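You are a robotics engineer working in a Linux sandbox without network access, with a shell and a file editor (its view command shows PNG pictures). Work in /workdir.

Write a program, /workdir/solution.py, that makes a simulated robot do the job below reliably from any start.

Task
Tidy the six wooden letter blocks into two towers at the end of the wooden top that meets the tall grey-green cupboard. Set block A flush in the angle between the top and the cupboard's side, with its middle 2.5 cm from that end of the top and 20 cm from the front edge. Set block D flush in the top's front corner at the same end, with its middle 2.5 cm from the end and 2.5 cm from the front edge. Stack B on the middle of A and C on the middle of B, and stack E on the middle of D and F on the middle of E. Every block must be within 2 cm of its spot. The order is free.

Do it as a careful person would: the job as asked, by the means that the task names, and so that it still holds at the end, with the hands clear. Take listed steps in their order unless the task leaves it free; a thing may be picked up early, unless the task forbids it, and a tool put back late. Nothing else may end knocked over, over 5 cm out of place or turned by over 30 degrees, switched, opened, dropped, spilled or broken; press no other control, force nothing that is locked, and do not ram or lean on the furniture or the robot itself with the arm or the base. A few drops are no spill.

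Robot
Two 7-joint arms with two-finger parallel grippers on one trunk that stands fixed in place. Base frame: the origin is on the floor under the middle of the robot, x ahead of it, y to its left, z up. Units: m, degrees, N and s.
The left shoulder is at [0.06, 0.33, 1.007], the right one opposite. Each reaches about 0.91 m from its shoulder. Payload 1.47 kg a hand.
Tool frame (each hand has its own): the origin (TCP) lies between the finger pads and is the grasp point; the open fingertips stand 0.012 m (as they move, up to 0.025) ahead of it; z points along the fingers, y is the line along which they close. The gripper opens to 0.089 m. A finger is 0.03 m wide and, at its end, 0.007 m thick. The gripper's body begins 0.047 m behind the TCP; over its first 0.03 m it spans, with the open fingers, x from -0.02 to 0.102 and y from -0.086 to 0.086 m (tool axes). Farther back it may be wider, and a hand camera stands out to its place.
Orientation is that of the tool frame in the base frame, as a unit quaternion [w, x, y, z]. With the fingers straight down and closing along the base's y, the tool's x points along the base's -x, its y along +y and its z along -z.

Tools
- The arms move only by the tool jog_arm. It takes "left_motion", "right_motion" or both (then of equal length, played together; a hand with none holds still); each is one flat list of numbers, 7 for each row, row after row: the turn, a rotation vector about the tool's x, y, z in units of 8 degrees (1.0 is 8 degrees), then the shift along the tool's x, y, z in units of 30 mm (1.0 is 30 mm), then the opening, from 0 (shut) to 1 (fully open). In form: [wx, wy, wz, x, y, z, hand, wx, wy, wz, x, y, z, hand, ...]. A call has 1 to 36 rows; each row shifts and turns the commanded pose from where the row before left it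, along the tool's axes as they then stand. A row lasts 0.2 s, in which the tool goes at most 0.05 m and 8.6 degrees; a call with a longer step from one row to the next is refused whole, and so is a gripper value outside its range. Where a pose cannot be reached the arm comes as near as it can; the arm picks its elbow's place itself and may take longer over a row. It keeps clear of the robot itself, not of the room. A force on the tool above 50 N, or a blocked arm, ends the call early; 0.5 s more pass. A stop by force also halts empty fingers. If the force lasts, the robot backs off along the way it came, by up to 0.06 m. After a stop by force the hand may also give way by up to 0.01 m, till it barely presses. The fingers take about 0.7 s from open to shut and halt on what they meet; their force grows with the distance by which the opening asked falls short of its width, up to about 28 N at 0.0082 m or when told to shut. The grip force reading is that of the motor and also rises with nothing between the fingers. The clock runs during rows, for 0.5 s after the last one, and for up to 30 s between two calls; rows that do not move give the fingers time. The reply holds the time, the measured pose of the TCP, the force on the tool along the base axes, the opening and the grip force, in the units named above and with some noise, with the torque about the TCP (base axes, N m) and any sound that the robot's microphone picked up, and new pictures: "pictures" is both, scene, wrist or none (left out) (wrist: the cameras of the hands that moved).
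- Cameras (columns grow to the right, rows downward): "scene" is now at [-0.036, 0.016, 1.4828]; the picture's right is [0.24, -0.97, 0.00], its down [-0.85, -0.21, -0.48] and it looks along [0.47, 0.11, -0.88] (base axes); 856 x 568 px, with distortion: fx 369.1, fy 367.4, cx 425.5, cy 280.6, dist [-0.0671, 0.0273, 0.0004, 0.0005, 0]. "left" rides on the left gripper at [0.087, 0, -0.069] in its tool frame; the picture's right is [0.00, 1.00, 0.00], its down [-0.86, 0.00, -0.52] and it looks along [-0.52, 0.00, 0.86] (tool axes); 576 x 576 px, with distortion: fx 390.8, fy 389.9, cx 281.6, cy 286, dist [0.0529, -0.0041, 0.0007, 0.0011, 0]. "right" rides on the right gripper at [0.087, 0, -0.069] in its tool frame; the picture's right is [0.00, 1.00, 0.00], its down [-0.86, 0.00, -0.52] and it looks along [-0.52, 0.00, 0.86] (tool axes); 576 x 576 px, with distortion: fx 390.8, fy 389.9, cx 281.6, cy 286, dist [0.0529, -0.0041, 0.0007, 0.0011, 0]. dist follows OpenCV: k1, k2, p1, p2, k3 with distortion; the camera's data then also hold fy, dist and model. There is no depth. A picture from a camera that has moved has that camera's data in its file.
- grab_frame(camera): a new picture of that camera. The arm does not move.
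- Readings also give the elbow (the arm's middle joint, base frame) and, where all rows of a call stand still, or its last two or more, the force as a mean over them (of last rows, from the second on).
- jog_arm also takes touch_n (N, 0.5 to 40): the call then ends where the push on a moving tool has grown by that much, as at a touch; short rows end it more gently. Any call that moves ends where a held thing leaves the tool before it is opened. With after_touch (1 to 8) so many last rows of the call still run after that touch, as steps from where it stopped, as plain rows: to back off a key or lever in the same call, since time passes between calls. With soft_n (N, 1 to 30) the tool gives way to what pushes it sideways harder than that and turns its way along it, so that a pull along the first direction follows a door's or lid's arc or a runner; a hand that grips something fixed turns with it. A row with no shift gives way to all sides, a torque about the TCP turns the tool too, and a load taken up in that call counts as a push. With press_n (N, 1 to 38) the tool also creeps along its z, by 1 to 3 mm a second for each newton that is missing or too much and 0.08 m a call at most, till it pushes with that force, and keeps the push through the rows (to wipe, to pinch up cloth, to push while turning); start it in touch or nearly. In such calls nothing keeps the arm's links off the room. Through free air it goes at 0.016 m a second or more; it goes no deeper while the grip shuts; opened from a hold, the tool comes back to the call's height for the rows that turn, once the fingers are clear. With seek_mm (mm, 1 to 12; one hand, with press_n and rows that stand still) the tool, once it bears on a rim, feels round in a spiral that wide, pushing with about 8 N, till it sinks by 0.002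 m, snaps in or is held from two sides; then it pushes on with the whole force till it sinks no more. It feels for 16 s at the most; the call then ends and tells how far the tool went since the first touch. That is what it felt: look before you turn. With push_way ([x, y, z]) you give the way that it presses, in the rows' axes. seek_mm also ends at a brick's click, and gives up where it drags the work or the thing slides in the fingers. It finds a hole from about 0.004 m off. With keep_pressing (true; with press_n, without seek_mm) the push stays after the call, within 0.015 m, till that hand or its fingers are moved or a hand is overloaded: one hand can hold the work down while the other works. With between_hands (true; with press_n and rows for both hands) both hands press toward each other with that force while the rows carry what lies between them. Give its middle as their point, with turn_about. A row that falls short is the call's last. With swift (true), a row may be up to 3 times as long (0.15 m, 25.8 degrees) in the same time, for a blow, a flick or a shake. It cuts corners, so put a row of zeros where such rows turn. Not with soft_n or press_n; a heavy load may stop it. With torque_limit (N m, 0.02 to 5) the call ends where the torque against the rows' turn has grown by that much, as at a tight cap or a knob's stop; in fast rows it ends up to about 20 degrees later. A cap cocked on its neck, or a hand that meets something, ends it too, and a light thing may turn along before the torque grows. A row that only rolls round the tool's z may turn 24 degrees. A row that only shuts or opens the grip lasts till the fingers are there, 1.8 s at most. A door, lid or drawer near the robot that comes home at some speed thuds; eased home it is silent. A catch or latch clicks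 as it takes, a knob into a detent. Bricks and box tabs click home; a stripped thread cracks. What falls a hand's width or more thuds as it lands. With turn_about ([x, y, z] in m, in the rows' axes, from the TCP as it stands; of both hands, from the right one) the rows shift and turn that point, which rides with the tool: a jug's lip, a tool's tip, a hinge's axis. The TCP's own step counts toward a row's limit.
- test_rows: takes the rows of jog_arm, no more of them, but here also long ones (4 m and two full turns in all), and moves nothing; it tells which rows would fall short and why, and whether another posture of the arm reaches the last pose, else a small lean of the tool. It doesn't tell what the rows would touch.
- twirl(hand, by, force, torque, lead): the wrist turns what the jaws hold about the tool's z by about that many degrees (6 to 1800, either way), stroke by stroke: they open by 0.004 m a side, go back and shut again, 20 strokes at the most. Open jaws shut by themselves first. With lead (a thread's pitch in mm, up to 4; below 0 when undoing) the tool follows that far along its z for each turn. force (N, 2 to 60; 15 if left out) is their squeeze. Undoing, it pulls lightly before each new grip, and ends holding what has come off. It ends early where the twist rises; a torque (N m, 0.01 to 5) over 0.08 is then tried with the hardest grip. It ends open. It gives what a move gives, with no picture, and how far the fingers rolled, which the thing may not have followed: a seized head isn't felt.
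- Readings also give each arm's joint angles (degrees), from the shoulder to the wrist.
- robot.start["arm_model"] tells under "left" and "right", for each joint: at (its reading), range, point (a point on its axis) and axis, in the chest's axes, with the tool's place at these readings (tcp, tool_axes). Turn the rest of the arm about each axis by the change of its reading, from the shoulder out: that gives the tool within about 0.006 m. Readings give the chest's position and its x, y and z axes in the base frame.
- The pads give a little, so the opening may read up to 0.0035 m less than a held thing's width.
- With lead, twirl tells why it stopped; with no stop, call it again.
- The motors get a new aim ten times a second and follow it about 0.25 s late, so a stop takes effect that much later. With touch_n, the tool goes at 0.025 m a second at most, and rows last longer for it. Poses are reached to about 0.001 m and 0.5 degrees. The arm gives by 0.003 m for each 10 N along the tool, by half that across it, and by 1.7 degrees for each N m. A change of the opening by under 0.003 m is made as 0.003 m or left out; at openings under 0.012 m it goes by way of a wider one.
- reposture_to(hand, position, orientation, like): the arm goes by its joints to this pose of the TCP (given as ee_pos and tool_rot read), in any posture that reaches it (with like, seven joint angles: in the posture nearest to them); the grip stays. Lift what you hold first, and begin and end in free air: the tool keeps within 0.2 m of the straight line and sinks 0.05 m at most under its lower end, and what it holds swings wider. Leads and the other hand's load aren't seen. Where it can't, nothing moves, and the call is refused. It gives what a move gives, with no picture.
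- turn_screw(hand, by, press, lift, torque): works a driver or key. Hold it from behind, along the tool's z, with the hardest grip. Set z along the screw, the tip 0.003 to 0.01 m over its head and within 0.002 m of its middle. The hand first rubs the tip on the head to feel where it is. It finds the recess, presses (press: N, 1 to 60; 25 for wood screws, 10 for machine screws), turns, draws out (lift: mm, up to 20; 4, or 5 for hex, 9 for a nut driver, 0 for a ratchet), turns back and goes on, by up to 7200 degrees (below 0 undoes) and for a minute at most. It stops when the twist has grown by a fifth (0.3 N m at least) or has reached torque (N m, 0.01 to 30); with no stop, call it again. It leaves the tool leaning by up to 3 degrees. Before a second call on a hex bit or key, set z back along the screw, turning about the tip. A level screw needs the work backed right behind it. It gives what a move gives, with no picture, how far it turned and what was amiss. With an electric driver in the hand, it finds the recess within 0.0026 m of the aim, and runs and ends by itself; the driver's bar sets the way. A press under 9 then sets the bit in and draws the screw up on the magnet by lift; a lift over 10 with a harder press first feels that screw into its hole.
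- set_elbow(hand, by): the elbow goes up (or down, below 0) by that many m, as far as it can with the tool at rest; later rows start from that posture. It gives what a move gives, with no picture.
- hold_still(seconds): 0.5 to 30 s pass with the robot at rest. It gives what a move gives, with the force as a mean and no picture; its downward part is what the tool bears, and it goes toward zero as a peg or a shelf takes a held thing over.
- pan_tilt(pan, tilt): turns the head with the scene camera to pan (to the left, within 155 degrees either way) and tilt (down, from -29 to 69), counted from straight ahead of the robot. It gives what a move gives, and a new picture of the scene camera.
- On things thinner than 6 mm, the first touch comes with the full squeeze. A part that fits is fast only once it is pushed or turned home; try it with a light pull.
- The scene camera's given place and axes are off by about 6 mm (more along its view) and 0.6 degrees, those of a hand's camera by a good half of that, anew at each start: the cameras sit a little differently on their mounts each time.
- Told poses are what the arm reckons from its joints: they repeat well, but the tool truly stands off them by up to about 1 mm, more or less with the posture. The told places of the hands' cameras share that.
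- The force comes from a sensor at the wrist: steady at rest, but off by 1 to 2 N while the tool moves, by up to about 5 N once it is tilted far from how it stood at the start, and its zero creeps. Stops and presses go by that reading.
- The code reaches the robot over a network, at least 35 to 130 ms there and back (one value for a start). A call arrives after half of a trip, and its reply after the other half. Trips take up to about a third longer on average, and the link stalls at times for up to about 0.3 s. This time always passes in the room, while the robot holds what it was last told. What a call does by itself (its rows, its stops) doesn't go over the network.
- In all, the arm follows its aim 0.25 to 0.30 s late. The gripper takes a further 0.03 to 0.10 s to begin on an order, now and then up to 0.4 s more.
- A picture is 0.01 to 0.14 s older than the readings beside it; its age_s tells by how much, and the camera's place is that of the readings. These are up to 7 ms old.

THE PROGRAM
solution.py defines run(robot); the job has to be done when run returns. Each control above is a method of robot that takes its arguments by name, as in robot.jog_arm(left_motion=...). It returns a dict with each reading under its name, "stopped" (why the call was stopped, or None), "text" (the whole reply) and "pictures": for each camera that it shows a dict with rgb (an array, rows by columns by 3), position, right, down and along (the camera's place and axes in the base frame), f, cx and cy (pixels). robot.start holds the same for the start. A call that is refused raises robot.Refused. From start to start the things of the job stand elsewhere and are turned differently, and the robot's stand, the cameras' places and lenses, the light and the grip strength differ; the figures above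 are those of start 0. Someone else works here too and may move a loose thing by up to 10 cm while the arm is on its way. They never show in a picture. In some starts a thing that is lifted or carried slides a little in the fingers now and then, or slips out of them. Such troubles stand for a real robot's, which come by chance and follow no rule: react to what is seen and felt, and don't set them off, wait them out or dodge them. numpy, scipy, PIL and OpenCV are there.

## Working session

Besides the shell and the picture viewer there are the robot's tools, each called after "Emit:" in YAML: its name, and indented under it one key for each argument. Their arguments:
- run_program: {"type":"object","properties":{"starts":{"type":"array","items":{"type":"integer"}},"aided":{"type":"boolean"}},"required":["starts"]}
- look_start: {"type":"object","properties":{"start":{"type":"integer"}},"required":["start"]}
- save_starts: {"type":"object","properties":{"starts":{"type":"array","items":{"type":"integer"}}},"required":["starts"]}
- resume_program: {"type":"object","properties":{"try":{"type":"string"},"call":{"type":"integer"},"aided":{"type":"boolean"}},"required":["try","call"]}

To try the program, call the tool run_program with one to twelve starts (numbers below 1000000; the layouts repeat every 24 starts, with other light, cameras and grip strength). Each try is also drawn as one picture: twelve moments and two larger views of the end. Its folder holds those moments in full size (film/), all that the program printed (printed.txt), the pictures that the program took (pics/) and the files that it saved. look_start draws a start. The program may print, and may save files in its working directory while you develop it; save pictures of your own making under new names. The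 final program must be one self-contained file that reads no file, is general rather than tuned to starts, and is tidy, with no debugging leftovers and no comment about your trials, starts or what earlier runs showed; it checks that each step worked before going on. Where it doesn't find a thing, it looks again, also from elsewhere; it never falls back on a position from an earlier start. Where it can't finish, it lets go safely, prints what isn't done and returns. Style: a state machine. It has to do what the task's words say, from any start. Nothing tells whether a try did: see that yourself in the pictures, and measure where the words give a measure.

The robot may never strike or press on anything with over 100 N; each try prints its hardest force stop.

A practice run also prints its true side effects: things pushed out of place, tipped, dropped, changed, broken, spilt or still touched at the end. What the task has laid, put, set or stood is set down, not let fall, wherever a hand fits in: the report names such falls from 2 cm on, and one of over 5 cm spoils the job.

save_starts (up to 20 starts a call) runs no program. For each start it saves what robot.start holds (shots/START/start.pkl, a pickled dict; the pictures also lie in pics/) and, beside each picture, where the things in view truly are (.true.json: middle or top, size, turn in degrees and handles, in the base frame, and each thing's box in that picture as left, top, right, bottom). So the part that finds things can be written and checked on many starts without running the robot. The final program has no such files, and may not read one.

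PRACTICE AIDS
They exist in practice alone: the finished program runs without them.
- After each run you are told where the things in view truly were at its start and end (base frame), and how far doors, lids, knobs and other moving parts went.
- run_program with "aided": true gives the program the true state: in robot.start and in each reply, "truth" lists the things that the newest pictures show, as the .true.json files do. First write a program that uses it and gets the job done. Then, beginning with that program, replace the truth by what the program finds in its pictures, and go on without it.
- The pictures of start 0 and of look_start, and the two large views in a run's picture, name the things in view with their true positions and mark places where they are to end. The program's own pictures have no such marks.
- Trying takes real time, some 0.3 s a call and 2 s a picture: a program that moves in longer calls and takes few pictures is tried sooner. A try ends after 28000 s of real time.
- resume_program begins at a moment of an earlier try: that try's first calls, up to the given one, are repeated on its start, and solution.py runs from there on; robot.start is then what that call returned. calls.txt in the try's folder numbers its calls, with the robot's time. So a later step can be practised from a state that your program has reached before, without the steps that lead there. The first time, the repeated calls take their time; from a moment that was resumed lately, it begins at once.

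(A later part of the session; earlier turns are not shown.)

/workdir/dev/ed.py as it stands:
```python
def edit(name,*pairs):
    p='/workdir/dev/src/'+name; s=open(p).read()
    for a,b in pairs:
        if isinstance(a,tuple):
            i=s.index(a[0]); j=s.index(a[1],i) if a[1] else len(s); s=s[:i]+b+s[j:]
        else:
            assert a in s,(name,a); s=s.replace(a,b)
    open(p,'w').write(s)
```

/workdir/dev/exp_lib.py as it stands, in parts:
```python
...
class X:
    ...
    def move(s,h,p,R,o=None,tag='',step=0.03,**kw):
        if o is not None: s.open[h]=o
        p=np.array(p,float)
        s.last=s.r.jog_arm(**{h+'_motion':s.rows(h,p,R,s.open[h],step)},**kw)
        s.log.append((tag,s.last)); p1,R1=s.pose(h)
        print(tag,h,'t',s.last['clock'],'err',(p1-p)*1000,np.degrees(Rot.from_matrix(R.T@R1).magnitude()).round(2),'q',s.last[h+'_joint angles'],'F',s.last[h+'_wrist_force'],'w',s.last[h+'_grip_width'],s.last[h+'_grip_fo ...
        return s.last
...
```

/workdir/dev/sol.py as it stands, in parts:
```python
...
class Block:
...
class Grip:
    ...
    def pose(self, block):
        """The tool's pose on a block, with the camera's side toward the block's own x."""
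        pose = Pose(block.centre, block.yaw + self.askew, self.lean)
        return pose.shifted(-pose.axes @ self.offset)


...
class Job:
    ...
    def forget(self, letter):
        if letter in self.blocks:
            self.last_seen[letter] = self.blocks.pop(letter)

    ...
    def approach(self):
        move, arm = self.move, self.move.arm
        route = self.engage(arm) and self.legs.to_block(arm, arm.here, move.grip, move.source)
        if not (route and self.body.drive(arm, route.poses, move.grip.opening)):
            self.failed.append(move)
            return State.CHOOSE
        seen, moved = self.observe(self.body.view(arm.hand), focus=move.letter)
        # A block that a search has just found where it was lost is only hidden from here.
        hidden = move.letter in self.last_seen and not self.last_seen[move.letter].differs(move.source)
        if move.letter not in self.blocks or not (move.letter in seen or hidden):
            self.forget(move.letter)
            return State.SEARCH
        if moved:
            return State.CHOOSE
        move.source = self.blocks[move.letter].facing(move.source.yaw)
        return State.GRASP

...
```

Emit:
run_program:
  starts: [100,101,102,103,104,105,106,107,108,109,110,111]
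  aided: false

```text
start 100: the program ran to its end; ended at 312 s after 135 calls; force stops 0; side effects: none; picture: runs/026_start100/film.png
truly, at the start (base frame, m): letter block middle [0.562, 0.304, 0.87], turned 83.0 degrees; letter block middle [0.55, 0.115, 0.87], turned 90.0 degrees; letter block middle [0.43, 0.115, 0.87], turned 90.0 degrees; letter block middle [0.43, 0.295, 0.87], turned 90.0 degrees; letter block middle [0.567, 0.214, 0.87], turned 37.0 degrees; letter block middle [0.44, 0.205, 0.87], turned 90.0 degrees; used nappy middle [0.46, 0.4, 0.877]; baby scale tare button middle [0.544, 0.53, 0.877], slid to -0.0 (shut 0.0, open 0.002); fresh nappy middle [0.45, 0.58, 0.861]; wipes warmer power button middle [0.661, 0.18, 0.87], slid to -0.0 (shut 0.0, open 0.002)
truly, at the end (base frame, m): letter block middle [0.555, -0.149, 0.87], turned 0.0 degrees; letter block middle [0.556, -0.149, 0.91], turned 90.0 degrees; letter block middle [0.556, -0.149, 0.95], turned -180.0 degrees; letter block middle [0.38, -0.15, 0.87], turned 0.0 degrees; letter block middle [0.38, -0.151, 0.91], turned 0.0 degrees; letter block middle [0.38, -0.152, 0.95], turned 90.0 degrees; linen cupboard door middle [0.488, -0.434, 1.07], turned to 0.0 degrees (shut 0.0, open 100.0); used nappy middle [0.46, 0.4, 0.877]; fresh nappy middle [0.45, 0.58, 0.861]; baby scale tare button middle [0.544, 0.53, 0.877], slid to -0.0 (shut 0.0, open 0.002); folded bath towel middle [0.674, -0.332, 1.032], turned -90.0 degrees; bath thermometer middle [0.44, 0.786, 0.862], turned 90.0 degrees; folded bath towel middle [0.677, -0.329, 0.97], turned -90.0 degrees; folded bath towel middle [0.677, -0.333, 0.908], turned -91.0 degrees
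truly, parts that move: baby scale tare button slides from 0 (shut) to 2 (open) mm: -0 at the start, -0 to -0 on the way, -0 at the end; wipes warmer power button slides from 0 (shut) to 2 (open) mm: -0 at the start, -0 to -0 on the way, -0 at the end; bath thermometer power button slides from 0 (shut) to 2 (open) mm: -0 at the start, -0 to -0 on the way, -0 at the end; linen cupboard door turns from 0 (shut) to 100 (open) degrees: 0 at the start, 0 to 0 on the way, 0 at the end; wipes warmer lid turns from 0 (shut) to 105 (open) degrees: -0 at the start, -0 to -0 on the way, -0 at the end; top care drawer slides from 0 (shut) to 376 (open) mm: 0 at the start, 0 to 0 on the way, 0 at the end; cleaning cupboard door turns from 0 (shut) to 100 (open) degrees: 0 at the start, 0 to 0 on the way, 0 at the end
Both towers stand.

start 101: the program ran to its end; ended at 272 s after 110 calls; force stops 0; side effects: none; picture: runs/026_start101/film.png
truly, at the start (base frame, m): letter block middle [0.612, 0.288, 0.87], turned -88.0 degrees; letter block middle [0.598, 0.124, 0.87], turned 105.0 degrees; letter block middle [0.477, 0.124, 0.87], turned 167.0 degrees; letter block middle [0.48, 0.29, 0.87], turned 90.0 degrees; letter block middle [0.61, 0.2, 0.87], turned 90.0 degrees; letter block middle [0.497, 0.218, 0.87], turned 172.0 degrees; used nappy middle [0.51, 0.4, 0.877]; baby scale tare button middle [0.594, 0.53, 0.877], slid to -0.0 (shut 0.0, open 0.002); fresh nappy middle [0.5, 0.58, 0.861]; baby scale middle [0.754, 0.62, 0.901], turned -90.0 degrees; wipes warmer power button middle [0.711, 0.18, 0.87], slid to -0.0 (shut 0.0, open 0.002); bath thermometer middle [0.49, 0.786, 0.862], turned 90.0 degrees
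truly, at the end (base frame, m): letter block middle [0.606, -0.146, 0.87], turned 90.0 degrees; letter block middle [0.607, -0.145, 0.91], turned 90.0 degrees; letter block middle [0.607, -0.148, 0.95], turned -90.0 degrees; letter block middle [0.431, -0.148, 0.87], turned 0.0 degrees; letter block middle [0.431, -0.148, 0.91], turned 90.0 degrees; letter block middle [0.432, -0.147, 0.95], turned 180.0 degrees; linen cupboard door middle [0.538, -0.434, 1.07], turned to 0.0 degrees (shut 0.0, open 100.0); used nappy middle [0.51, 0.4, 0.877]; fresh nappy middle [0.5, 0.58, 0.861]; baby scale tare button middle [0.594, 0.53, 0.877], slid to -0.0 (shut 0.0, open 0.002)
truly, parts that move: baby scale tare button slides from 0 (shut) to 2 (open) mm: -0 at the start, -0 to -0 on the way, -0 at the end; wipes warmer power button slides from 0 (shut) to 2 (open) mm: -0 at the start, -0 to -0 on the way, -0 at the end; linen cupboard door turns from 0 (shut) to 100 (open) degrees: 0 at the start, 0 to 0 on the way, 0 at the end; wipes warmer lid turns from 0 (shut) to 105 (open) degrees: -0 at the start, -0 to -0 on the way, -0 at the end; bath thermometer power button slides from 0 (shut) to 2 (open) mm: -0 at the start, -0 to -0 on the way, -0 at the end; cleaning cupboard door turns from 0 (shut) to 100 (open) degrees: 0 at the start, 0 to 0 on the way, 0 at the end; top care drawer slides from 0 (shut) to 376 (open) mm: 0 at the start, 0 to 0 on the way, 0 at the end
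Both towers stand.

start 102: the program ran to its end; ended at 285 s after 117 calls; force stops 0; side effects: none; picture: runs/026_start102/film.png
truly, at the start (base frame, m): letter block middle [0.6, 0.204, 0.87], turned 90.0 degrees; letter block middle [0.6, 0.024, 0.87], turned 90.0 degrees; letter block middle [0.475, 0.006, 0.87], turned -146.0 degrees; letter block middle [0.48, 0.204, 0.87], turned 90.0 degrees; letter block middle [0.619, 0.106, 0.87], turned -62.0 degrees; letter block middle [0.497, 0.123, 0.87], turned -169.0 degrees; used nappy middle [0.51, 0.35, 0.877]; linen cupboard door middle [0.538, -0.484, 1.07], turned to 0.0 degrees (shut 0.0, open 100.0)
truly, at the end (base frame, m): letter block middle [0.607, -0.2, 0.87], turned -90.0 degrees; letter block middle [0.608, -0.199, 0.91], turned 90.0 degrees; letter block middle [0.608, -0.197, 0.95], turned 180.0 degrees; letter block middle [0.431, -0.199, 0.87], turned 90.0 degrees; letter block middle [0.431, -0.2, 0.91], turned -90.0 degrees; letter block middle [0.432, -0.199, 0.95], turned -180.0 degrees; linen cupboard door middle [0.538, -0.484, 1.07], turned to 0.0 degrees (shut 0.0, open 100.0); fresh nappy middle [0.5, 0.53, 0.861]; used nappy middle [0.51, 0.35, 0.877]; baby scale tare button middle [0.594, 0.48, 0.877], slid to -0.0 (shut 0.0, open 0.002); bath thermometer middle [0.49, 0.736, 0.862], turned 90.0 degrees
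truly, parts that move: linen cupboard door turns from 0 (shut) to 100 (open) degrees: 0 at the start, 0 to 0 on the way, 0 at the end; baby scale tare button slides from 0 (shut) to 2 (open) mm: -0 at the start, -0 to -0 on the way, -0 at the end; bath thermometer power button slides from 0 (shut) to 2 (open) mm: -0 at the start, -0 to -0 on the way, -0 at the end; wipes warmer power button slides from 0 (shut) to 2 (open) mm: -0 at the start, -0 to -0 on the way, -0 at the end; wipes warmer lid turns from 0 (shut) to 105 (open) degrees: -0 at the start, -0 to -0 on the way, -0 at the end; top care drawer slides from 0 (shut) to 376 (open) mm: 0 at the start, 0 to 0 on the way, 0 at the end; cleaning cupboard door turns from 0 (shut) to 100 (open) degrees: 0 at the start, 0 to 0 on the way, 0 at the end
Both towers stand.

start 103: the program ran to its end; ended at 279 s after 116 calls; force stops 0; side effects: none; picture: runs/026_start103/film.png
truly, at the start (base frame, m): letter block middle [0.6, 0.24, 0.87], turned 90.0 degrees; letter block middle [0.6, 0.06, 0.87], turned 90.0 degrees; letter block middle [0.48, 0.06, 0.87], turned 90.0 degrees; letter block middle [0.48, 0.24, 0.87], turned 90.0 degrees; letter block middle [0.593, 0.157, 0.87], turned 54.0 degrees; letter block middle [0.504, 0.169, 0.87], turned -41.0 degrees; used nappy middle [0.51, 0.35, 0.877]; linen cupboard door middle [0.538, -0.484, 1.07], turned to 0.0 degrees (shut 0.0, open 100.0)
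truly, at the end (base frame, m): letter block middle [0.607, -0.198, 0.87], turned 0.0 degrees; letter block middle [0.607, -0.196, 0.91], turned 90.0 degrees; letter block middle [0.607, -0.196, 0.95], turned -180.0 degrees; letter block middle [0.432, -0.199, 0.87], turned 1.0 degrees; letter block middle [0.432, -0.199, 0.91], turned 0.0 degrees; letter block middle [0.432, -0.199, 0.95], turned -90.0 degrees; linen cupboard door middle [0.538, -0.484, 1.07], turned to 0.0 degrees (shut 0.0, open 100.0); fresh nappy middle [0.5, 0.53, 0.861]; used nappy middle [0.51, 0.35, 0.877]; baby scale tare button middle [0.594, 0.48, 0.877], slid to -0.0 (shut 0.0, open 0.002); bath thermometer middle [0.49, 0.736, 0.862], turned 90.0 degrees
truly, parts that move: linen cupboard door turns from 0 (shut) to 100 (open) degrees: 0 at the start, 0 to 0 on the way, 0 at the end; baby scale tare button slides from 0 (shut) to 2 (open) mm: -0 at the start, -0 to -0 on the way, -0 at the end; bath thermometer power button slides from 0 (shut) to 2 (open) mm: -0 at the start, -0 to -0 on the way, -0 at the end; wipes warmer power button slides from 0 (shut) to 2 (open) mm: -0 at the start, -0 to -0 on the way, -0 at the end; wipes warmer lid turns from 0 (shut) to 105 (open) degrees: -0 at the start, -0 to -0 on the way, -0 at the end; top care drawer slides from 0 (shut) to 376 (open) mm: 0 at the start, 0 to 0 on the way, 0 at the end; cleaning cupboard door turns from 0 (shut) to 100 (open) degrees: 0 at the start, 0 to 0 on the way, 0 at the end
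Both towers stand.

start 104: the program ran to its end; ended at 282 s after 120 calls; force stops 0; side effects: none; picture: runs/026_start104/film.png
truly, at the start (base frame, m): letter block middle [0.659, 0.135, 0.87], turned -94.0 degrees; letter block middle [0.662, -0.041, 0.87], turned -6.0 degrees; letter block middle [0.531, -0.022, 0.87], turned 162.0 degrees; letter block middle [0.53, 0.146, 0.87], turned 90.0 degrees; letter block middle [0.668, 0.058, 0.87], turned 169.0 degrees; letter block middle [0.548, 0.047, 0.87], turned 100.0 degrees; bath thermometer power button middle [0.54, 0.645, 0.875], slid to -0.0 (shut 0.0, open 0.002); bath thermometer middle [0.54, 0.686, 0.862], turned 90.0 degrees; fresh nappy middle [0.55, 0.48, 0.861]; baby scale tare button middle [0.644, 0.43, 0.877], slid to -0.0 (shut 0.0, open 0.002); used nappy middle [0.56, 0.3, 0.877]; linen cupboard door middle [0.588, -0.534, 1.07], turned to 0.0 degrees (shut 0.0, open 100.0)
truly, at the end (base frame, m): letter block middle [0.657, -0.247, 0.87], turned -180.0 degrees; letter block middle [0.658, -0.246, 0.91], turned -90.0 degrees; letter block middle [0.659, -0.245, 0.95], turned -179.0 degrees; letter block middle [0.482, -0.248, 0.87], turned 90.0 degrees; letter block middle [0.483, -0.248, 0.91], turned -180.0 degrees; letter block middle [0.484, -0.248, 0.95], turned 90.0 degrees; linen cupboard door middle [0.588, -0.534, 1.07], turned to 0.0 degrees (shut 0.0, open 100.0); fresh nappy middle [0.55, 0.48, 0.861]; used nappy middle [0.56, 0.3, 0.877]; bath thermometer power button middle [0.54, 0.645, 0.875], slid to -0.0 (shut 0.0, open 0.002); bath thermometer middle [0.54, 0.686, 0.862], turned 90.0 degrees; baby scale tare button middle [0.644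, 0.43, 0.877], slid to -0.0 (shut 0.0, open 0.002)
truly, parts that move: bath thermometer power button slides from 0 (shut) to 2 (open) mm: -0 at the start, -0 to -0 on the way, -0 at the end; baby scale tare button slides from 0 (shut) to 2 (open) mm: -0 at the start, -0 to -0 on the way, -0 at the end; linen cupboard door turns from 0 (shut) to 100 (open) degrees: 0 at the start, 0 to 0 on the way, 0 at the end; wipes warmer power button slides from 0 (shut) to 2 (open) mm: -0 at the start, -0 to -0 on the way, -0 at the end; wipes warmer lid turns from 0 (shut) to 105 (open) degrees: -0 at the start, -0 to -0 on the way, -0 at the end; cleaning cupboard door turns from 0 (shut) to 100 (open) degrees: 0 at the start, 0 to 0 on the way, 0 at the end
Both towers stand.

start 105: the program ran to its end; ended at 312 s after 121 calls; force stops 0; side effects: none; picture: runs/026_start105/film.png
truly, at the start (base frame, m): letter block middle [0.6, 0.307, 0.87], turned 90.0 degrees; letter block middle [0.6, 0.127, 0.87], turned 90.0 degrees; letter block middle [0.48, 0.127, 0.87], turned 90.0 degrees; letter block middle [0.48, 0.307, 0.87], turned 90.0 degrees; letter block middle [0.61, 0.217, 0.87], turned 90.0 degrees; letter block middle [0.504, 0.235, 0.87], turned 154.0 degrees; bath thermometer power button middle [0.49, 0.745, 0.875], slid to -0.0 (shut 0.0, open 0.002); bath thermometer middle [0.49, 0.786, 0.862], turned 90.0 degrees; fresh nappy middle [0.5, 0.58, 0.861]
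truly, at the end (base frame, m): letter block middle [0.606, -0.147, 0.87], turned 0.0 degrees; letter block middle [0.606, -0.147, 0.91], turned 90.0 degrees; letter block middle [0.608, -0.145, 0.95], turned -180.0 degrees; letter block middle [0.432, -0.148, 0.87], turned 0.0 degrees; letter block middle [0.43, -0.149, 0.91], turned 90.0 degrees; letter block middle [0.43, -0.148, 0.95], turned 90.0 degrees; linen cupboard door middle [0.538, -0.434, 1.07], turned to 0.0 degrees (shut 0.0, open 100.0); used nappy middle [0.51, 0.4, 0.877]; fresh nappy middle [0.5, 0.58, 0.861]; baby scale tare button middle [0.594, 0.53, 0.877], slid to -0.0 (shut 0.0, open 0.002)
truly, parts that move: bath thermometer power button slides from 0 (shut) to 2 (open) mm: -0 at the start, -0 to -0 on the way, -0 at the end; baby scale tare button slides from 0 (shut) to 2 (open) mm: -0 at the start, -0 to -0 on the way, -0 at the end; linen cupboard door turns from 0 (shut) to 100 (open) degrees: 0 at the start, 0 to 0 on the way, 0 at the end; wipes warmer power button slides from 0 (shut) to 2 (open) mm: -0 at the start, -0 to -0 on the way, -0 at the end; wipes warmer lid turns from 0 (shut) to 105 (open) degrees: -0 at the start, -0 to -0 on the way, -0 at the end; top care drawer slides from 0 (shut) to 376 (open) mm: 0 at the start, 0 to 0 on the way, 0 at the end; cleaning cupboard door turns from 0 (shut) to 100 (open) degrees: 0 at the start, 0 to 0 on the way, 0 at the end
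Both towers stand.

start 106: the program ran to its end; ended at 284 s after 117 calls; force stops 0; side effects: none; picture: runs/026_start106/film.png
truly, at the start (base frame, m): letter block middle [0.605, 0.177, 0.87], turned -86.0 degrees; letter block middle [0.6, 0.014, 0.87], turned 90.0 degrees; letter block middle [0.48, 0.014, 0.87], turned 90.0 degrees; letter block middle [0.48, 0.194, 0.87], turned 90.0 degrees; letter block middle [0.605, 0.093, 0.87], turned 50.0 degrees; letter block middle [0.507, 0.095, 0.87], turned -129.0 degrees; used nappy middle [0.51, 0.35, 0.877]; linen cupboard door middle [0.538, -0.484, 1.07], turned to 0.0 degrees (shut 0.0, open 100.0)
truly, at the end (base frame, m): letter block middle [0.606, -0.199, 0.87], turned 180.0 degrees; letter block middle [0.605, -0.202, 0.91], turned 90.0 degrees; letter block middle [0.605, -0.203, 0.95], turned 89.0 degrees; letter block middle [0.431, -0.199, 0.87], turned 90.0 degrees; letter block middle [0.432, -0.199, 0.91], turned -1.0 degrees; letter block middle [0.433, -0.2, 0.95], turned 179.0 degrees; linen cupboard door middle [0.538, -0.484, 1.07], turned to 0.0 degrees (shut 0.0, open 100.0); fresh nappy middle [0.5, 0.53, 0.861]; used nappy middle [0.51, 0.35, 0.877]; baby scale tare button middle [0.594, 0.48, 0.877], slid to -0.0 (shut 0.0, open 0.002); bath thermometer middle [0.49, 0.736, 0.862], turned 90.0 degrees
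truly, parts that move: linen cupboard door turns from 0 (shut) to 100 (open) degrees: 0 at the start, 0 to 0 on the way, 0 at the end; bath thermometer power button slides from 0 (shut) to 2 (open) mm: -0 at the start, -0 to -0 on the way, -0 at the end; baby scale tare button slides from 0 (shut) to 2 (open) mm: -0 at the start, -0 to -0 on the way, -0 at the end; wipes warmer power button slides from 0 (shut) to 2 (open) mm: -0 at the start, -0 to -0 on the way, -0 at the end; wipes warmer lid turns from 0 (shut) to 105 (open) degrees: -0 at the start, -0 to -0 on the way, -0 at the end; cleaning cupboard door turns from 0 (shut) to 100 (open) degrees: 0 at the start, 0 to 0 on the way, 0 at the end
Both towers stand.

start 107: the program ran to its end; ended at 312 s after 132 calls; force stops 0; side effects: none; picture: runs/026_start107/film.png
truly, at the start (base frame, m): letter block middle [0.6, 0.18, 0.87], turned 90.0 degrees; letter block middle [0.6, 0.0, 0.87], turned 90.0 degrees; letter block middle [0.48, 0.0, 0.87], turned 90.0 degrees; letter block middle [0.48, 0.18, 0.87], turned 90.0 degrees; letter block middle [0.59, 0.086, 0.87], turned 149.0 degrees; letter block middle [0.497, 0.077, 0.87], turned -114.0 degrees; used nappy middle [0.51, 0.35, 0.877]; linen cupboard door middle [0.538, -0.484, 1.07], turned to 0.0 degrees (shut 0.0, open 100.0)
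truly, at the end (base frame, m): letter block middle [0.607, -0.197, 0.87], turned -90.0 degrees; letter block middle [0.606, -0.196, 0.91], turned 90.0 degrees; letter block middle [0.606, -0.196, 0.95], turned 90.0 degrees; letter block middle [0.431, -0.198, 0.87], turned 90.0 degrees; letter block middle [0.43, -0.197, 0.91], turned -180.0 degrees; letter block middle [0.432, -0.196, 0.95], turned -90.0 degrees; linen cupboard door middle [0.538, -0.484, 1.07], turned to 0.0 degrees (shut 0.0, open 100.0); fresh nappy middle [0.5, 0.53, 0.861]; used nappy middle [0.51, 0.35, 0.877]; baby scale tare button middle [0.594, 0.48, 0.877], slid to -0.0 (shut 0.0, open 0.002); bath thermometer middle [0.49, 0.736, 0.862], turned 90.0 degrees
truly, parts that move: linen cupboard door turns from 0 (shut) to 100 (open) degrees: 0 at the start, 0 to 0 on the way, 0 at the end; baby scale tare button slides from 0 (shut) to 2 (open) mm: -0 at the start, -0 to -0 on the way, -0 at the end; bath thermometer power button slides from 0 (shut) to 2 (open) mm: -0 at the start, -0 to -0 on the way, -0 at the end; wipes warmer power button slides from 0 (shut) to 2 (open) mm: -0 at the start, -0 to -0 on the way, -0 at the end; wipes warmer lid turns from 0 (shut) to 105 (open) degrees: -0 at the start, -0 to -0 on the way, -0 at the end; cleaning cupboard door turns from 0 (shut) to 100 (open) degrees: 0 at the start, 0 to 0 on the way, 0 at the end
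Both towers stand.

start 108: the program ran to its end; ended at 317 s after 131 calls; force stops 0; side effects: none; picture: runs/026_start108/film.png
truly, at the start (base frame, m): letter block middle [0.55, 0.282, 0.87], turned 90.0 degrees; letter block middle [0.55, 0.102, 0.87], turned 90.0 degrees; letter block middle [0.416, 0.1, 0.87], turned 178.0 degrees; letter block middle [0.43, 0.282, 0.87], turned 90.0 degrees; letter block middle [0.573, 0.18, 0.87], turned 142.0 degrees; letter block middle [0.44, 0.192, 0.87], turned 90.0 degrees; used nappy middle [0.46, 0.4, 0.877]; wipes warmer lid middle [0.739, 0.11, 0.959], turned to -0.0 degrees (shut 0.0, open 105.0); wipes warmer power button middle [0.661, 0.18, 0.87], slid to -0.0 (shut 0.0, open 0.002); wipes warmer middle [0.738, 0.11, 0.901], turned -90.0 degrees; baby scale tare button middle [0.544, 0.53, 0.877], slid to -0.0 (shut 0.0, open 0.002); fresh nappy middle [0.45, 0.58, 0.861]; linen cupboard door middle [0.488, -0.434, 1.07], turned to 0.0 degrees (shut 0.0, open 100.0); wipes warmer cord middle [0.857, -0.006, 0.898]
truly, at the end (base frame, m): letter block middle [0.556, -0.15, 0.87], turned 180.0 degrees; letter block middle [0.557, -0.148, 0.91], turned 90.0 degrees; letter block middle [0.558, -0.149, 0.95], turned -180.0 degrees; letter block middle [0.381, -0.15, 0.87], turned 90.0 degrees; letter block middle [0.381, -0.148, 0.91], turned 90.0 degrees; letter block middle [0.382, -0.149, 0.95], turned 90.0 degrees; linen cupboard door middle [0.488, -0.434, 1.07], turned to 0.0 degrees (shut 0.0, open 100.0); used nappy middle [0.46, 0.4, 0.877]; fresh nappy middle [0.45, 0.58, 0.861]; baby scale tare button middle [0.544, 0.53, 0.877], slid to -0.0 (shut 0.0,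 open 0.002); folded bath towel middle [0.674, -0.332, 1.032], turned -90.0 degrees; bath thermometer middle [0.44, 0.786, 0.862], turned 90.0 degrees; folded bath towel middle [0.677, -0.329, 0.97], turned -90.0 degrees; folded bath towel middle [0.677, -0.333, 0.908], turned -91.0 degrees
truly, parts that move: wipes warmer lid turns from 0 (shut) to 105 (open) degrees: -0 at the start, -0 to -0 on the way, -0 at the end; wipes warmer power button slides from 0 (shut) to 2 (open) mm: -0 at the start, -0 to -0 on the way, -0 at the end; baby scale tare button slides from 0 (shut) to 2 (open) mm: -0 at the start, -0 to -0 on the way, -0 at the end; linen cupboard door turns from 0 (shut) to 100 (open) degrees: 0 at the start, 0 to 0 on the way, 0 at the end; bath thermometer power button slides from 0 (shut) to 2 (open) mm: -0 at the start, -0 to -0 on the way, -0 at the end; top care drawer slides from 0 (shut) to 376 (open) mm: 0 at the start, 0 to 0 on the way, 0 at the end; cleaning cupboard door turns from 0 (shut) to 100 (open) degrees: 0 at the start, 0 to 0 on the way, 0 at the end
Both towers stand.

start 109: the program ran to its end; ended at 304 s after 124 calls; force stops 0; side effects: none; picture: runs/026_start109/film.png
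truly, at the start (base frame, m): letter block middle [0.55, 0.26, 0.87], turned 90.0 degrees; letter block middle [0.567, 0.068, 0.87], turned 47.0 degrees; letter block middle [0.43, 0.08, 0.87], turned 90.0 degrees; letter block middle [0.43, 0.26, 0.87], turned 90.0 degrees; letter block middle [0.56, 0.17, 0.87], turned 90.0 degrees; letter block middle [0.45, 0.175, 0.87], turned 5.0 degrees; used nappy middle [0.46, 0.4, 0.877]; linen cupboard door middle [0.488, -0.434, 1.07], turned to 0.0 degrees (shut 0.0, open 100.0); baby scale tare button middle [0.544, 0.53, 0.877], slid to -0.0 (shut 0.0, open 0.002); fresh nappy middle [0.45, 0.58, 0.861]; wipes warmer power button middle [0.661, 0.18, 0.87], slid to -0.0 (shut 0.0, open 0.002); wipes warmer lid middle [0.739, 0.11, 0.959], turned to -0.0 degrees (shut 0.0, open 105.0); wipes warmer middle [0.737, 0.11, 0.901], turned -90.0 degrees
truly, at the end (base frame, m): letter block middle [0.556, -0.15, 0.87], turned 180.0 degrees; letter block middle [0.557, -0.149, 0.91], turned 0.0 degrees; letter block middle [0.558, -0.149, 0.95], turned 180.0 degrees; letter block middle [0.382, -0.149, 0.87], turned 90.0 degrees; letter block middle [0.382, -0.149, 0.91], turned 90.0 degrees; letter block middle [0.383, -0.15, 0.95], turned 0.0 degrees; linen cupboard door middle [0.488, -0.434, 1.07], turned to 0.0 degrees (shut 0.0, open 100.0); used nappy middle [0.46, 0.4, 0.877]; fresh nappy middle [0.45, 0.58, 0.861]; baby scale tare button middle [0.544, 0.53, 0.877], slid to -0.0 (shut 0.0, open 0.002); folded bath towel middle [0.674, -0.332, 1.032], turned -90.0 degrees; bath thermometer middle [0.44, 0.786, 0.862], turned 90.0 degrees; folded bath towel middle [0.677, -0.329, 0.97], turned -89.0 degrees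; folded bath towel middle [0.677, -0.333, 0.908], turned -91.0 degrees
truly, parts that move: linen cupboard door turns from 0 (shut) to 100 (open) degrees: 0 at the start, 0 to 0 on the way, 0 at the end; baby scale tare button slides from 0 (shut) to 2 (open) mm: -0 at the start, -0 to -0 on the way, -0 at the end; wipes warmer power button slides from 0 (shut) to 2 (open) mm: -0 at the start, -0 to -0 on the way, -0 at the end; wipes warmer lid turns from 0 (shut) to 105 (open) degrees: -0 at the start, -0 to -0 on the way, -0 at the end; bath thermometer power button slides from 0 (shut) to 2 (open) mm: -0 at the start, -0 to -0 on the way, -0 at the end; cleaning cupboard door turns from 0 (shut) to 100 (open) degrees: 0 at the start, 0 to 0 on the way, 0 at the end
Both towers stand.

start 110: the program ran to its end; ended at 341 s after 139 calls; force stops 0; side effects: none; picture: runs/026_start110/film.png
truly, at the start (base frame, m): letter block middle [0.55, 0.238, 0.87], turned 90.0 degrees; letter block middle [0.533, 0.068, 0.87], turned 83.0 degrees; letter block middle [0.43, 0.058, 0.87], turned 90.0 degrees; letter block middle [0.43, 0.238, 0.87], turned 90.0 degrees; letter block middle [0.56, 0.148, 0.87], turned 90.0 degrees; letter block middle [0.431, 0.134, 0.87], turned 6.0 degrees; used nappy middle [0.46, 0.4, 0.877]; wipes warmer power button middle [0.661, 0.18, 0.87], slid to -0.0 (shut 0.0, open 0.002); baby scale tare button middle [0.544, 0.53, 0.877], slid to -0.0 (shut 0.0, open 0.002); linen cupboard door middle [0.488, -0.434, 1.07], turned to 0.0 degrees (shut 0.0, open 100.0); fresh nappy middle [0.45, 0.58, 0.861]; wipes warmer lid middle [0.739, 0.11, 0.959], turned to -0.0 degrees (shut 0.0, open 105.0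); wipes warmer middle [0.737, 0.11, 0.901], turned -90.0 degrees
truly, at the end (base frame, m): letter block middle [0.556, -0.148, 0.87], turned 0.0 degrees; letter block middle [0.556, -0.147, 0.91], turned 90.0 degrees; letter block middle [0.554, -0.145, 0.95], turned 88.0 degrees; letter block middle [0.381, -0.147, 0.87], turned 90.0 degrees; letter block middle [0.381, -0.147, 0.91], turned 90.0 degrees; letter block middle [0.382, -0.148, 0.95], turned 0.0 degrees; linen cupboard door middle [0.488, -0.434, 1.07], turned to 0.0 degrees (shut 0.0, open 100.0); used nappy middle [0.46, 0.4, 0.877]; fresh nappy middle [0.45, 0.58, 0.861]; baby scale tare button middle [0.544, 0.53, 0.877], slid to -0.0 (shut 0.0, open 0.002); folded bath towel middle [0.674, -0.332, 1.032], turned -90.0 degrees; bath thermometer middle [0.44, 0.786, 0.862], turned 90.0 degrees; folded bath towel middle [0.677, -0.329, 0.97], turned -89.0 degrees; folded bath towel middle [0.677, -0.333, 0.908], turned -91.0 degrees
truly, parts that move: wipes warmer power button slides from 0 (shut) to 2 (open) mm: -0 at the start, -0 to -0 on the way, -0 at the end; baby scale tare button slides from 0 (shut) to 2 (open) mm: -0 at the start, -0 to -0 on the way, -0 at the end; linen cupboard door turns from 0 (shut) to 100 (open) degrees: 0 at the start, 0 to 0 on the way, 0 at the end; wipes warmer lid turns from 0 (shut) to 105 (open) degrees: -0 at the start, -0 to -0 on the way, -0 at the end; bath thermometer power button slides from 0 (shut) to 2 (open) mm: -0 at the start, -0 to -0 on the way, -0 at the end; cleaning cupboard door turns from 0 (shut) to 100 (open) degrees: 0 at the start, 0 to 0 on the way, 0 at the end
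Both towers stand.

start 111: the program ran to its end; ended at 837 s after 345 calls; force stops 0; side effects: none; picture: runs/026_start111/film.png
truly, at the start (base frame, m): letter block middle [0.569, 0.24, 0.87], turned -89.0 degrees; letter block middle [0.55, 0.056, 0.87], turned 90.0 degrees; letter block middle [0.43, 0.056, 0.87], turned 90.0 degrees; letter block middle [0.43, 0.236, 0.87], turned 90.0 degrees; letter block middle [0.552, 0.135, 0.87], turned 159.0 degrees; letter block middle [0.448, 0.137, 0.87], turned -94.0 degrees; bath thermometer power button middle [0.44, 0.695, 0.875], slid to -0.0 (shut 0.0, open 0.002); bath thermometer middle [0.44, 0.736, 0.862], turned 90.0 degrees; fresh nappy middle [0.45, 0.53, 0.861]; wipes warmer lid middle [0.739, 0.06, 0.959], turned to -0.0 degrees (shut 0.0, open 105.0); wipes warmer power button middle [0.661, 0.13, 0.87], slid to -0.0 (shut 0.0, open 0.002); baby scale tare button middle [0.544, 0.48, 0.877], slid to -0.0 (shut 0.0, open 0.002); linen cupboard door middle [0.488, -0.484, 1.07], turned to 0.0 degrees (shut 0.0, open 100.0); wipes warmer middle [0.737, 0.06, 0.901], turned -90.0 degrees; used nappy middle [0.46, 0.35, 0.877]
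truly, at the end (base frame, m): letter block middle [0.557, -0.198, 0.87], turned 90.0 degrees; letter block middle [0.557, -0.196, 0.91], turned 90.0 degrees; letter block middle [0.557, -0.196, 0.95], turned 90.0 degrees; letter block middle [0.381, -0.198, 0.87], turned 90.0 degrees; letter block middle [0.381, -0.199, 0.91], turned 90.0 degrees; letter block middle [0.382, -0.199, 0.95], turned -180.0 degrees; linen cupboard door middle [0.488, -0.484, 1.07], turned to 0.0 degrees (shut 0.0, open 100.0); fresh nappy middle [0.45, 0.53, 0.861]; used nappy middle [0.46, 0.35, 0.877]; baby scale tare button middle [0.544, 0.48, 0.877], slid to -0.0 (shut 0.0, open 0.002); bath thermometer middle [0.44, 0.736, 0.862], turned 90.0 degrees
truly, parts that move: bath thermometer power button slides from 0 (shut) to 2 (open) mm: -0 at the start, -0 to -0 on the way, -0 at the end; wipes warmer lid turns from 0 (shut) to 105 (open) degrees: -0 at the start, -0 to -0 on the way, -0 at the end; wipes warmer power button slides from 0 (shut) to 2 (open) mm: -0 at the start, -0 to -0 on the way, -0 at the end; baby scale tare button slides from 0 (shut) to 2 (open) mm: -0 at the start, -0 to -0 on the way, -0 at the end; linen cupboard door turns from 0 (shut) to 100 (open) degrees: 0 at the start, 0 to 0 on the way, 0 at the end; cleaning cupboard door turns from 0 (shut) to 100 (open) degrees: 0 at the start, 0 to 0 on the way, 0 at the end; top care drawer slides from 0 (shut) to 376 (open) mm: 0 at the start, 0 to 0 on the way, 0 at the end
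Both towers stand.
```

```bash
cd /workdir; ls runs/026_start111 runs/026_start111/film | head -30 | tr '\n' ' '; ls runs/026_start111/pics | wc -l; sed -n 44,56p runs/026_start111/calls.txt | cut -c1-260
```

```text
runs/026_start111: calls.txt film film.png pics printed.txt solution.py  runs/026_start111/film: 00_0s.png 01_13s.png 02_59s.png 03_98s.png 04_132s.png 05_174s.png 06_254s.png 07_324s.png 08_416s.png 09_523s.png 10_748s.png 11_837s.png 232
44 100.5 s jog_arm
45 102.3 s jog_arm
46 103.3 s jog_arm
47 104.9 s jog_arm
48 105.0 s grab_frame
49 109.4 s jog_arm
50 109.5 s grab_frame
51 114.4 s jog_arm
52 115.9 s jog_arm
53 119.5 s jog_arm
54 119.5 s grab_frame
55 122.4 s jog_arm
56 124.6 s jog_arm
```

View /workdir/runs/026_start111/film.png

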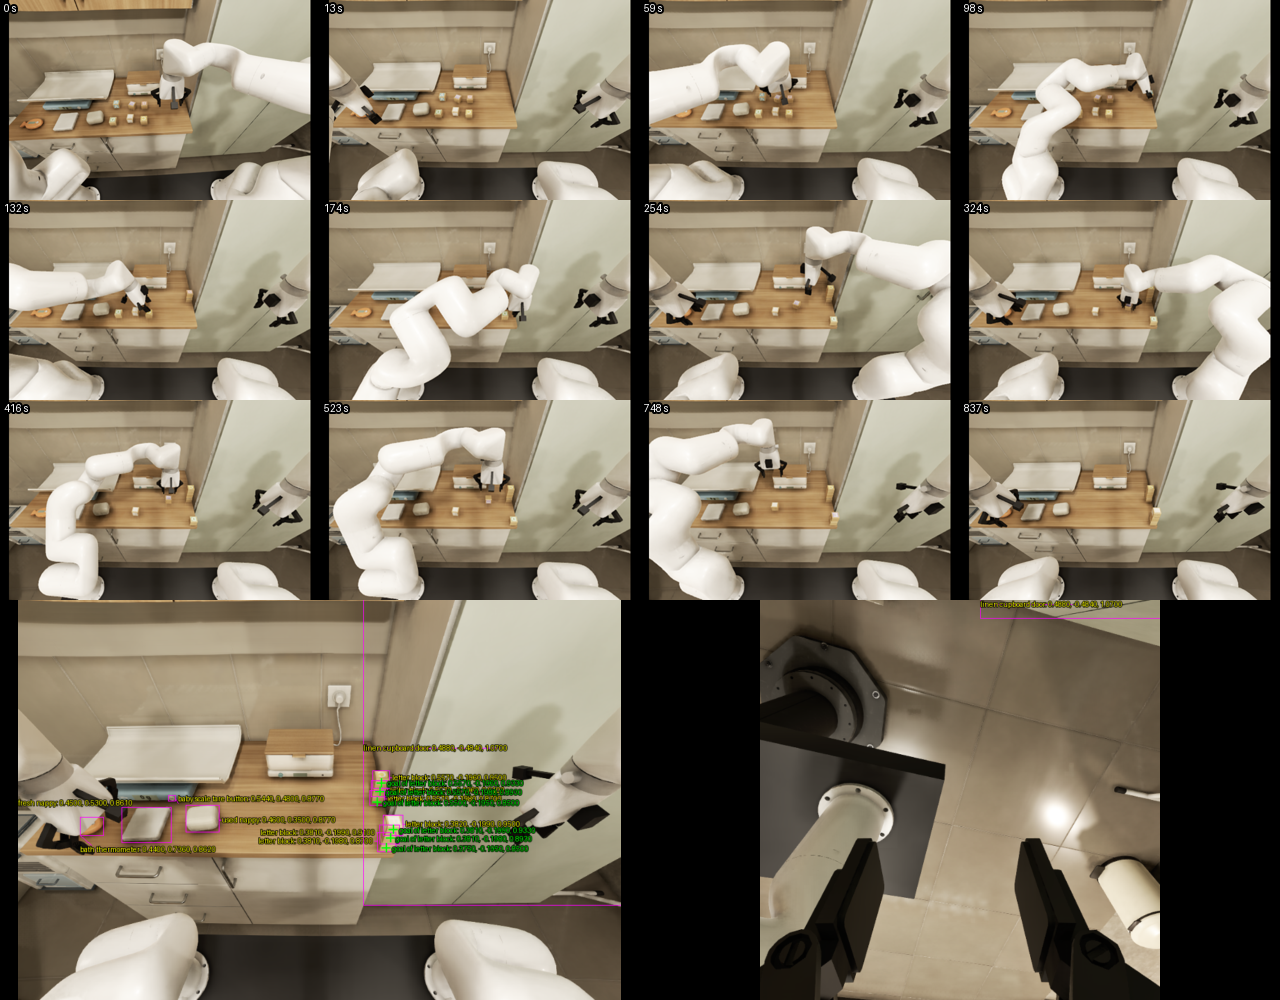

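```bash
cd /workdir; ls runs/026_start111/pics | grep png | tr '\n' ' '; cat > /tmp/m.py <<'E'
import cv2,glob,numpy as np,sys
fs=sorted(glob.glob('/workdir/runs/026_start111/pics/*.png'))
fs=[f for f in fs if 'scene' not in f][34:]
ims=[]
for f in fs:
    im=cv2.resize(cv2.imread(f),(190,190),interpolation=cv2.INTER_AREA); cv2.putText(im,f.split('/')[-1][:5],(2,14),0,.5,(0,255,255),2); ims.append(im)
while len(ims)%10: ims.append(np.zeros_like(ims[0]))
cv2.imwrite('/tmp/a.png',np.vstack([np.hstack(ims[i:i+10]) for i in range(0,len(ims),10)]))
E
python3 /tmp/m.py
```

```text
000_left.png 000_right.png 000_scene.png 002_left.png 004_right.png 011_scene.png 012_scene.png 015_right.png 017_right.png 020_right.png 022_right.png 025_right.png 027_right.png 032_left.png 035_left.png 037_left.png 040_left.png 042_left.png 045_left.png 047_left.png 050_left.png 061_left.png 063_left.png 068_left.png 074_left.png 077_left.png 082_left.png 088_left.png 092_left.png 099_left.png 107_right.png 110_right.png 112_right.png 114_right.png 117_right.png 126_right.png 129_right.png 135_right.png 138_right.png 140_right.png 142_right.png 144_right.png 150_right.png 157_right.png 159_right.png 161_right.png 163_right.png 166_right.png 168_right.png 177_right.png 179_right.png 182_right.png 184_right.png 186_right.png 191_left.png 199_left.png 202_left.png 204_left.png 206_left.png 208_left.png 212_left.png 218_left.png 220_left.png 222_left.png 225_left.png 227_left.png 229_left.png 231_left.png 233_left.png 236_left.png 241_left.png 250_left.png 252_left.png 254_left.png 256_left.png 259_left.png 264_left.png 273_left.png 275_left.png 277_left.png 279_left.png 281_left.png 285_left.png 289_left.png 294_left.png 297_left.png 303_left.png 305_left.png 307_left.png 309_left.png 311_left.png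 314_left.png 316_left.png 318_left.png 320_left.png 324_right.png 326_right.png 328_right.png 330_right.png 333_right.png 341_right.png 348_left.png 351_left.png 353_left.png 355_left.png 357_left.png 363_left.png 365_left.png 367_left.png 369_left.png 372_left.png 375_left.png 379_left.png 384_left.png 386_left.png 388_left.png 
```

View /tmp/a.png

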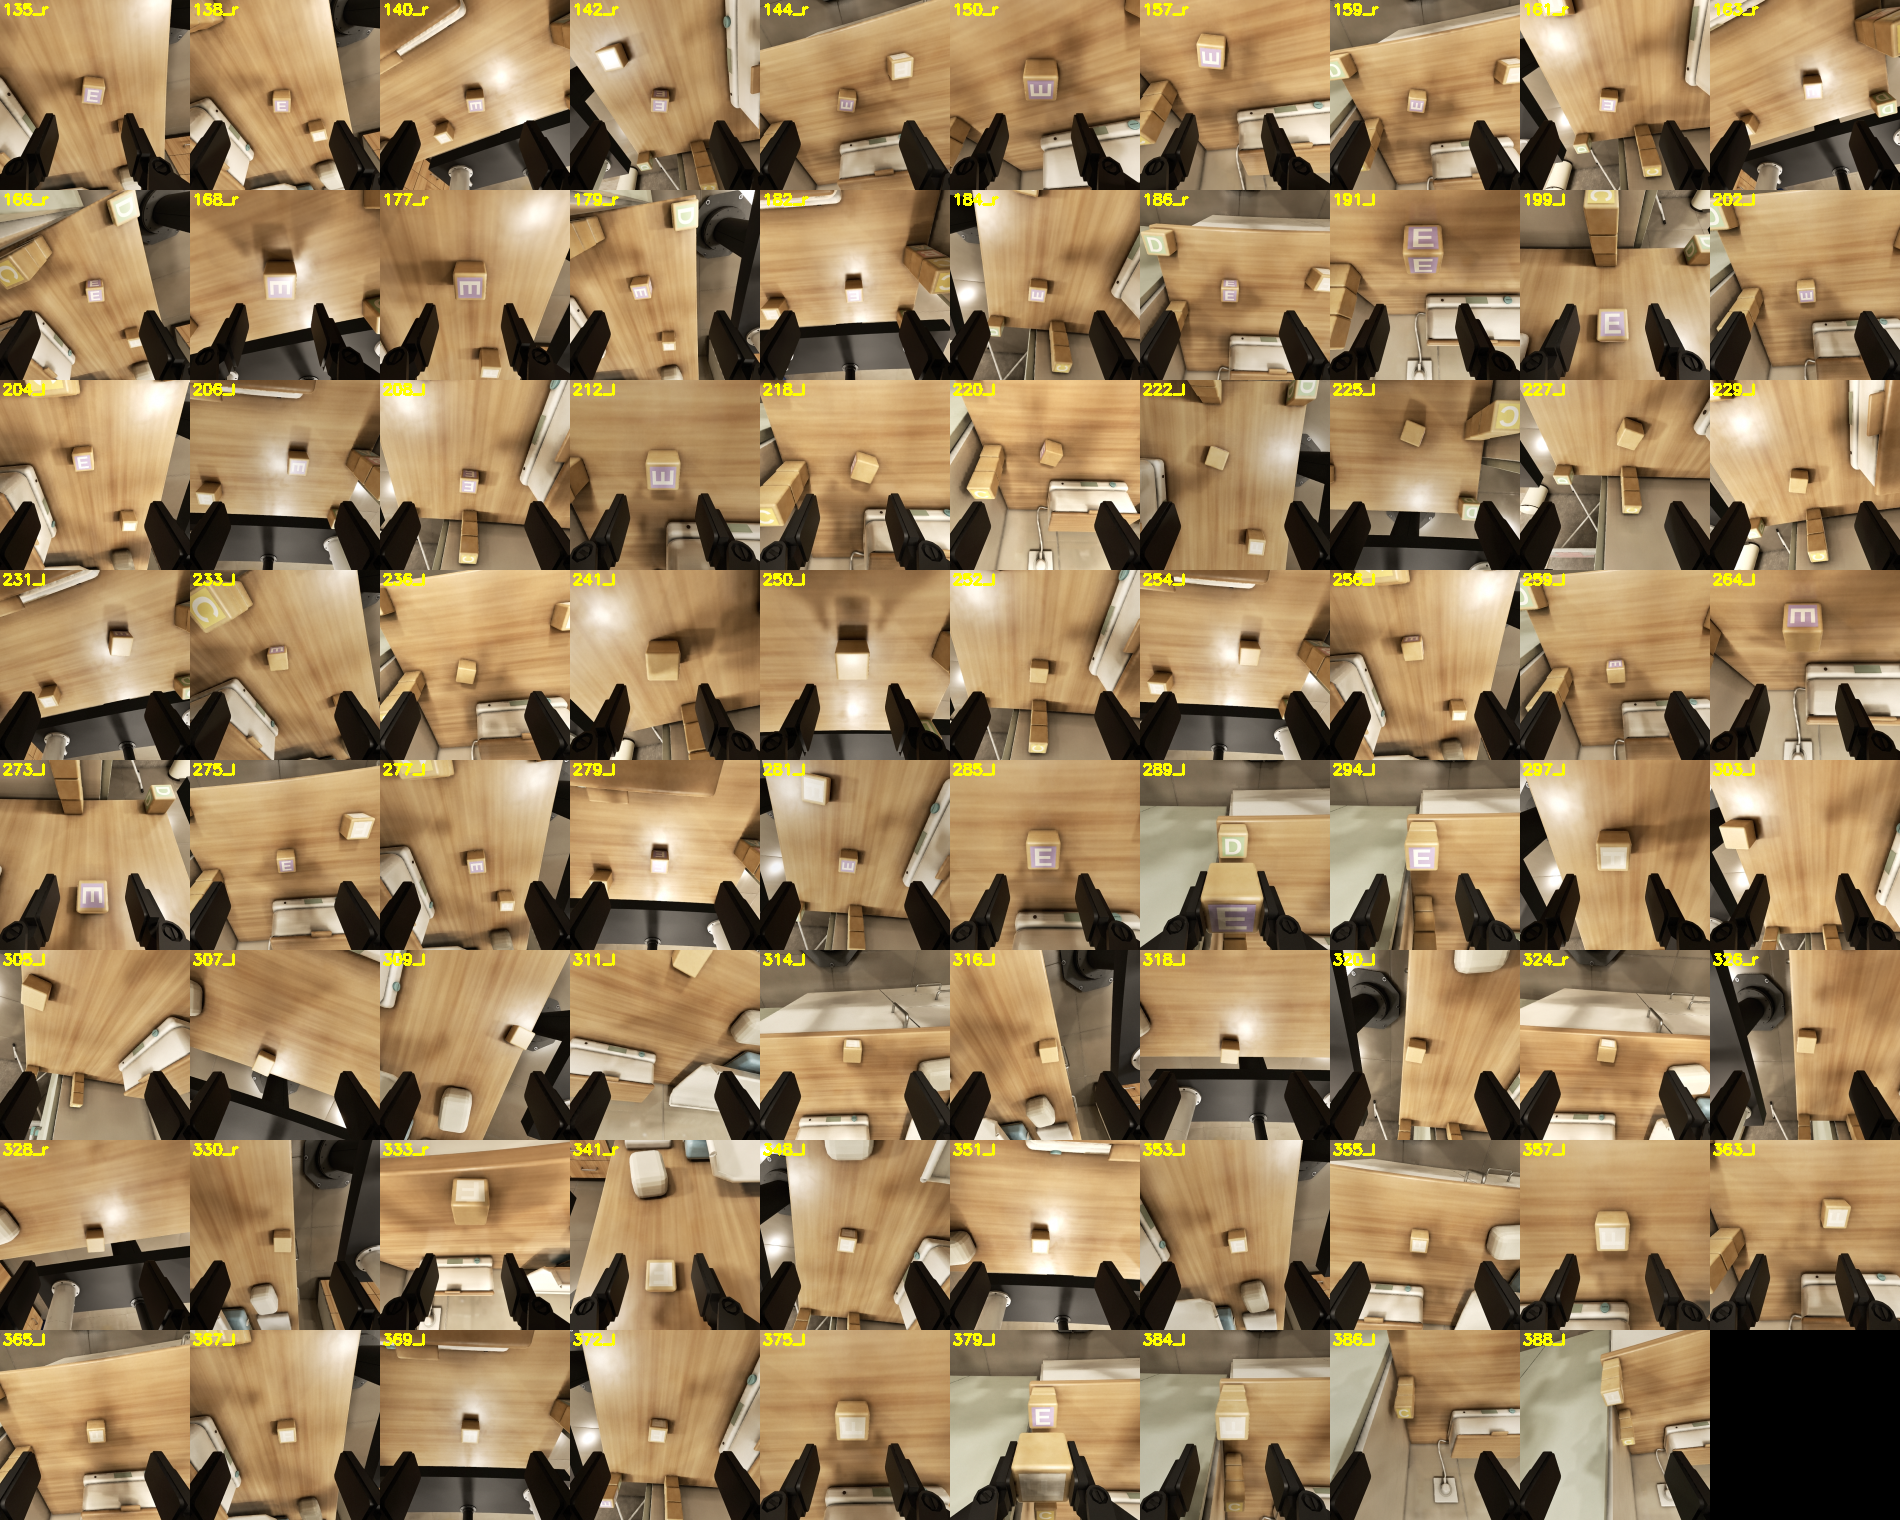

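```bash
cd /workdir; cat > /tmp/e3.py <<'E'
import sys; sys.path.insert(0,'/workdir/dev')
from ed import edit
edit('70_job.py',
 ('''        move, arm = self.move, self.move.arm
        self.forget(move.letter)
        self.last_seen[move.letter] = Block(arm.pose.position, 0.0)
''','''        move, arm = self.move, self.move.arm
        if not arm.holds_block:
            print(f"Block {move.letter} slipped out of the fingers.")
        self.forget(move.letter)
        self.last_seen[move.letter] = Block(arm.pose.position, 0.0)
'''))
E
python3 /tmp/e3.py; bash dev/build.sh; cp dev/sol.py solution.py; python3 -m py_compile solution.py; md5sum solution.py
```

```text
ea692c6acc69bd3709ce8b4fb63a22f1  solution.py
```

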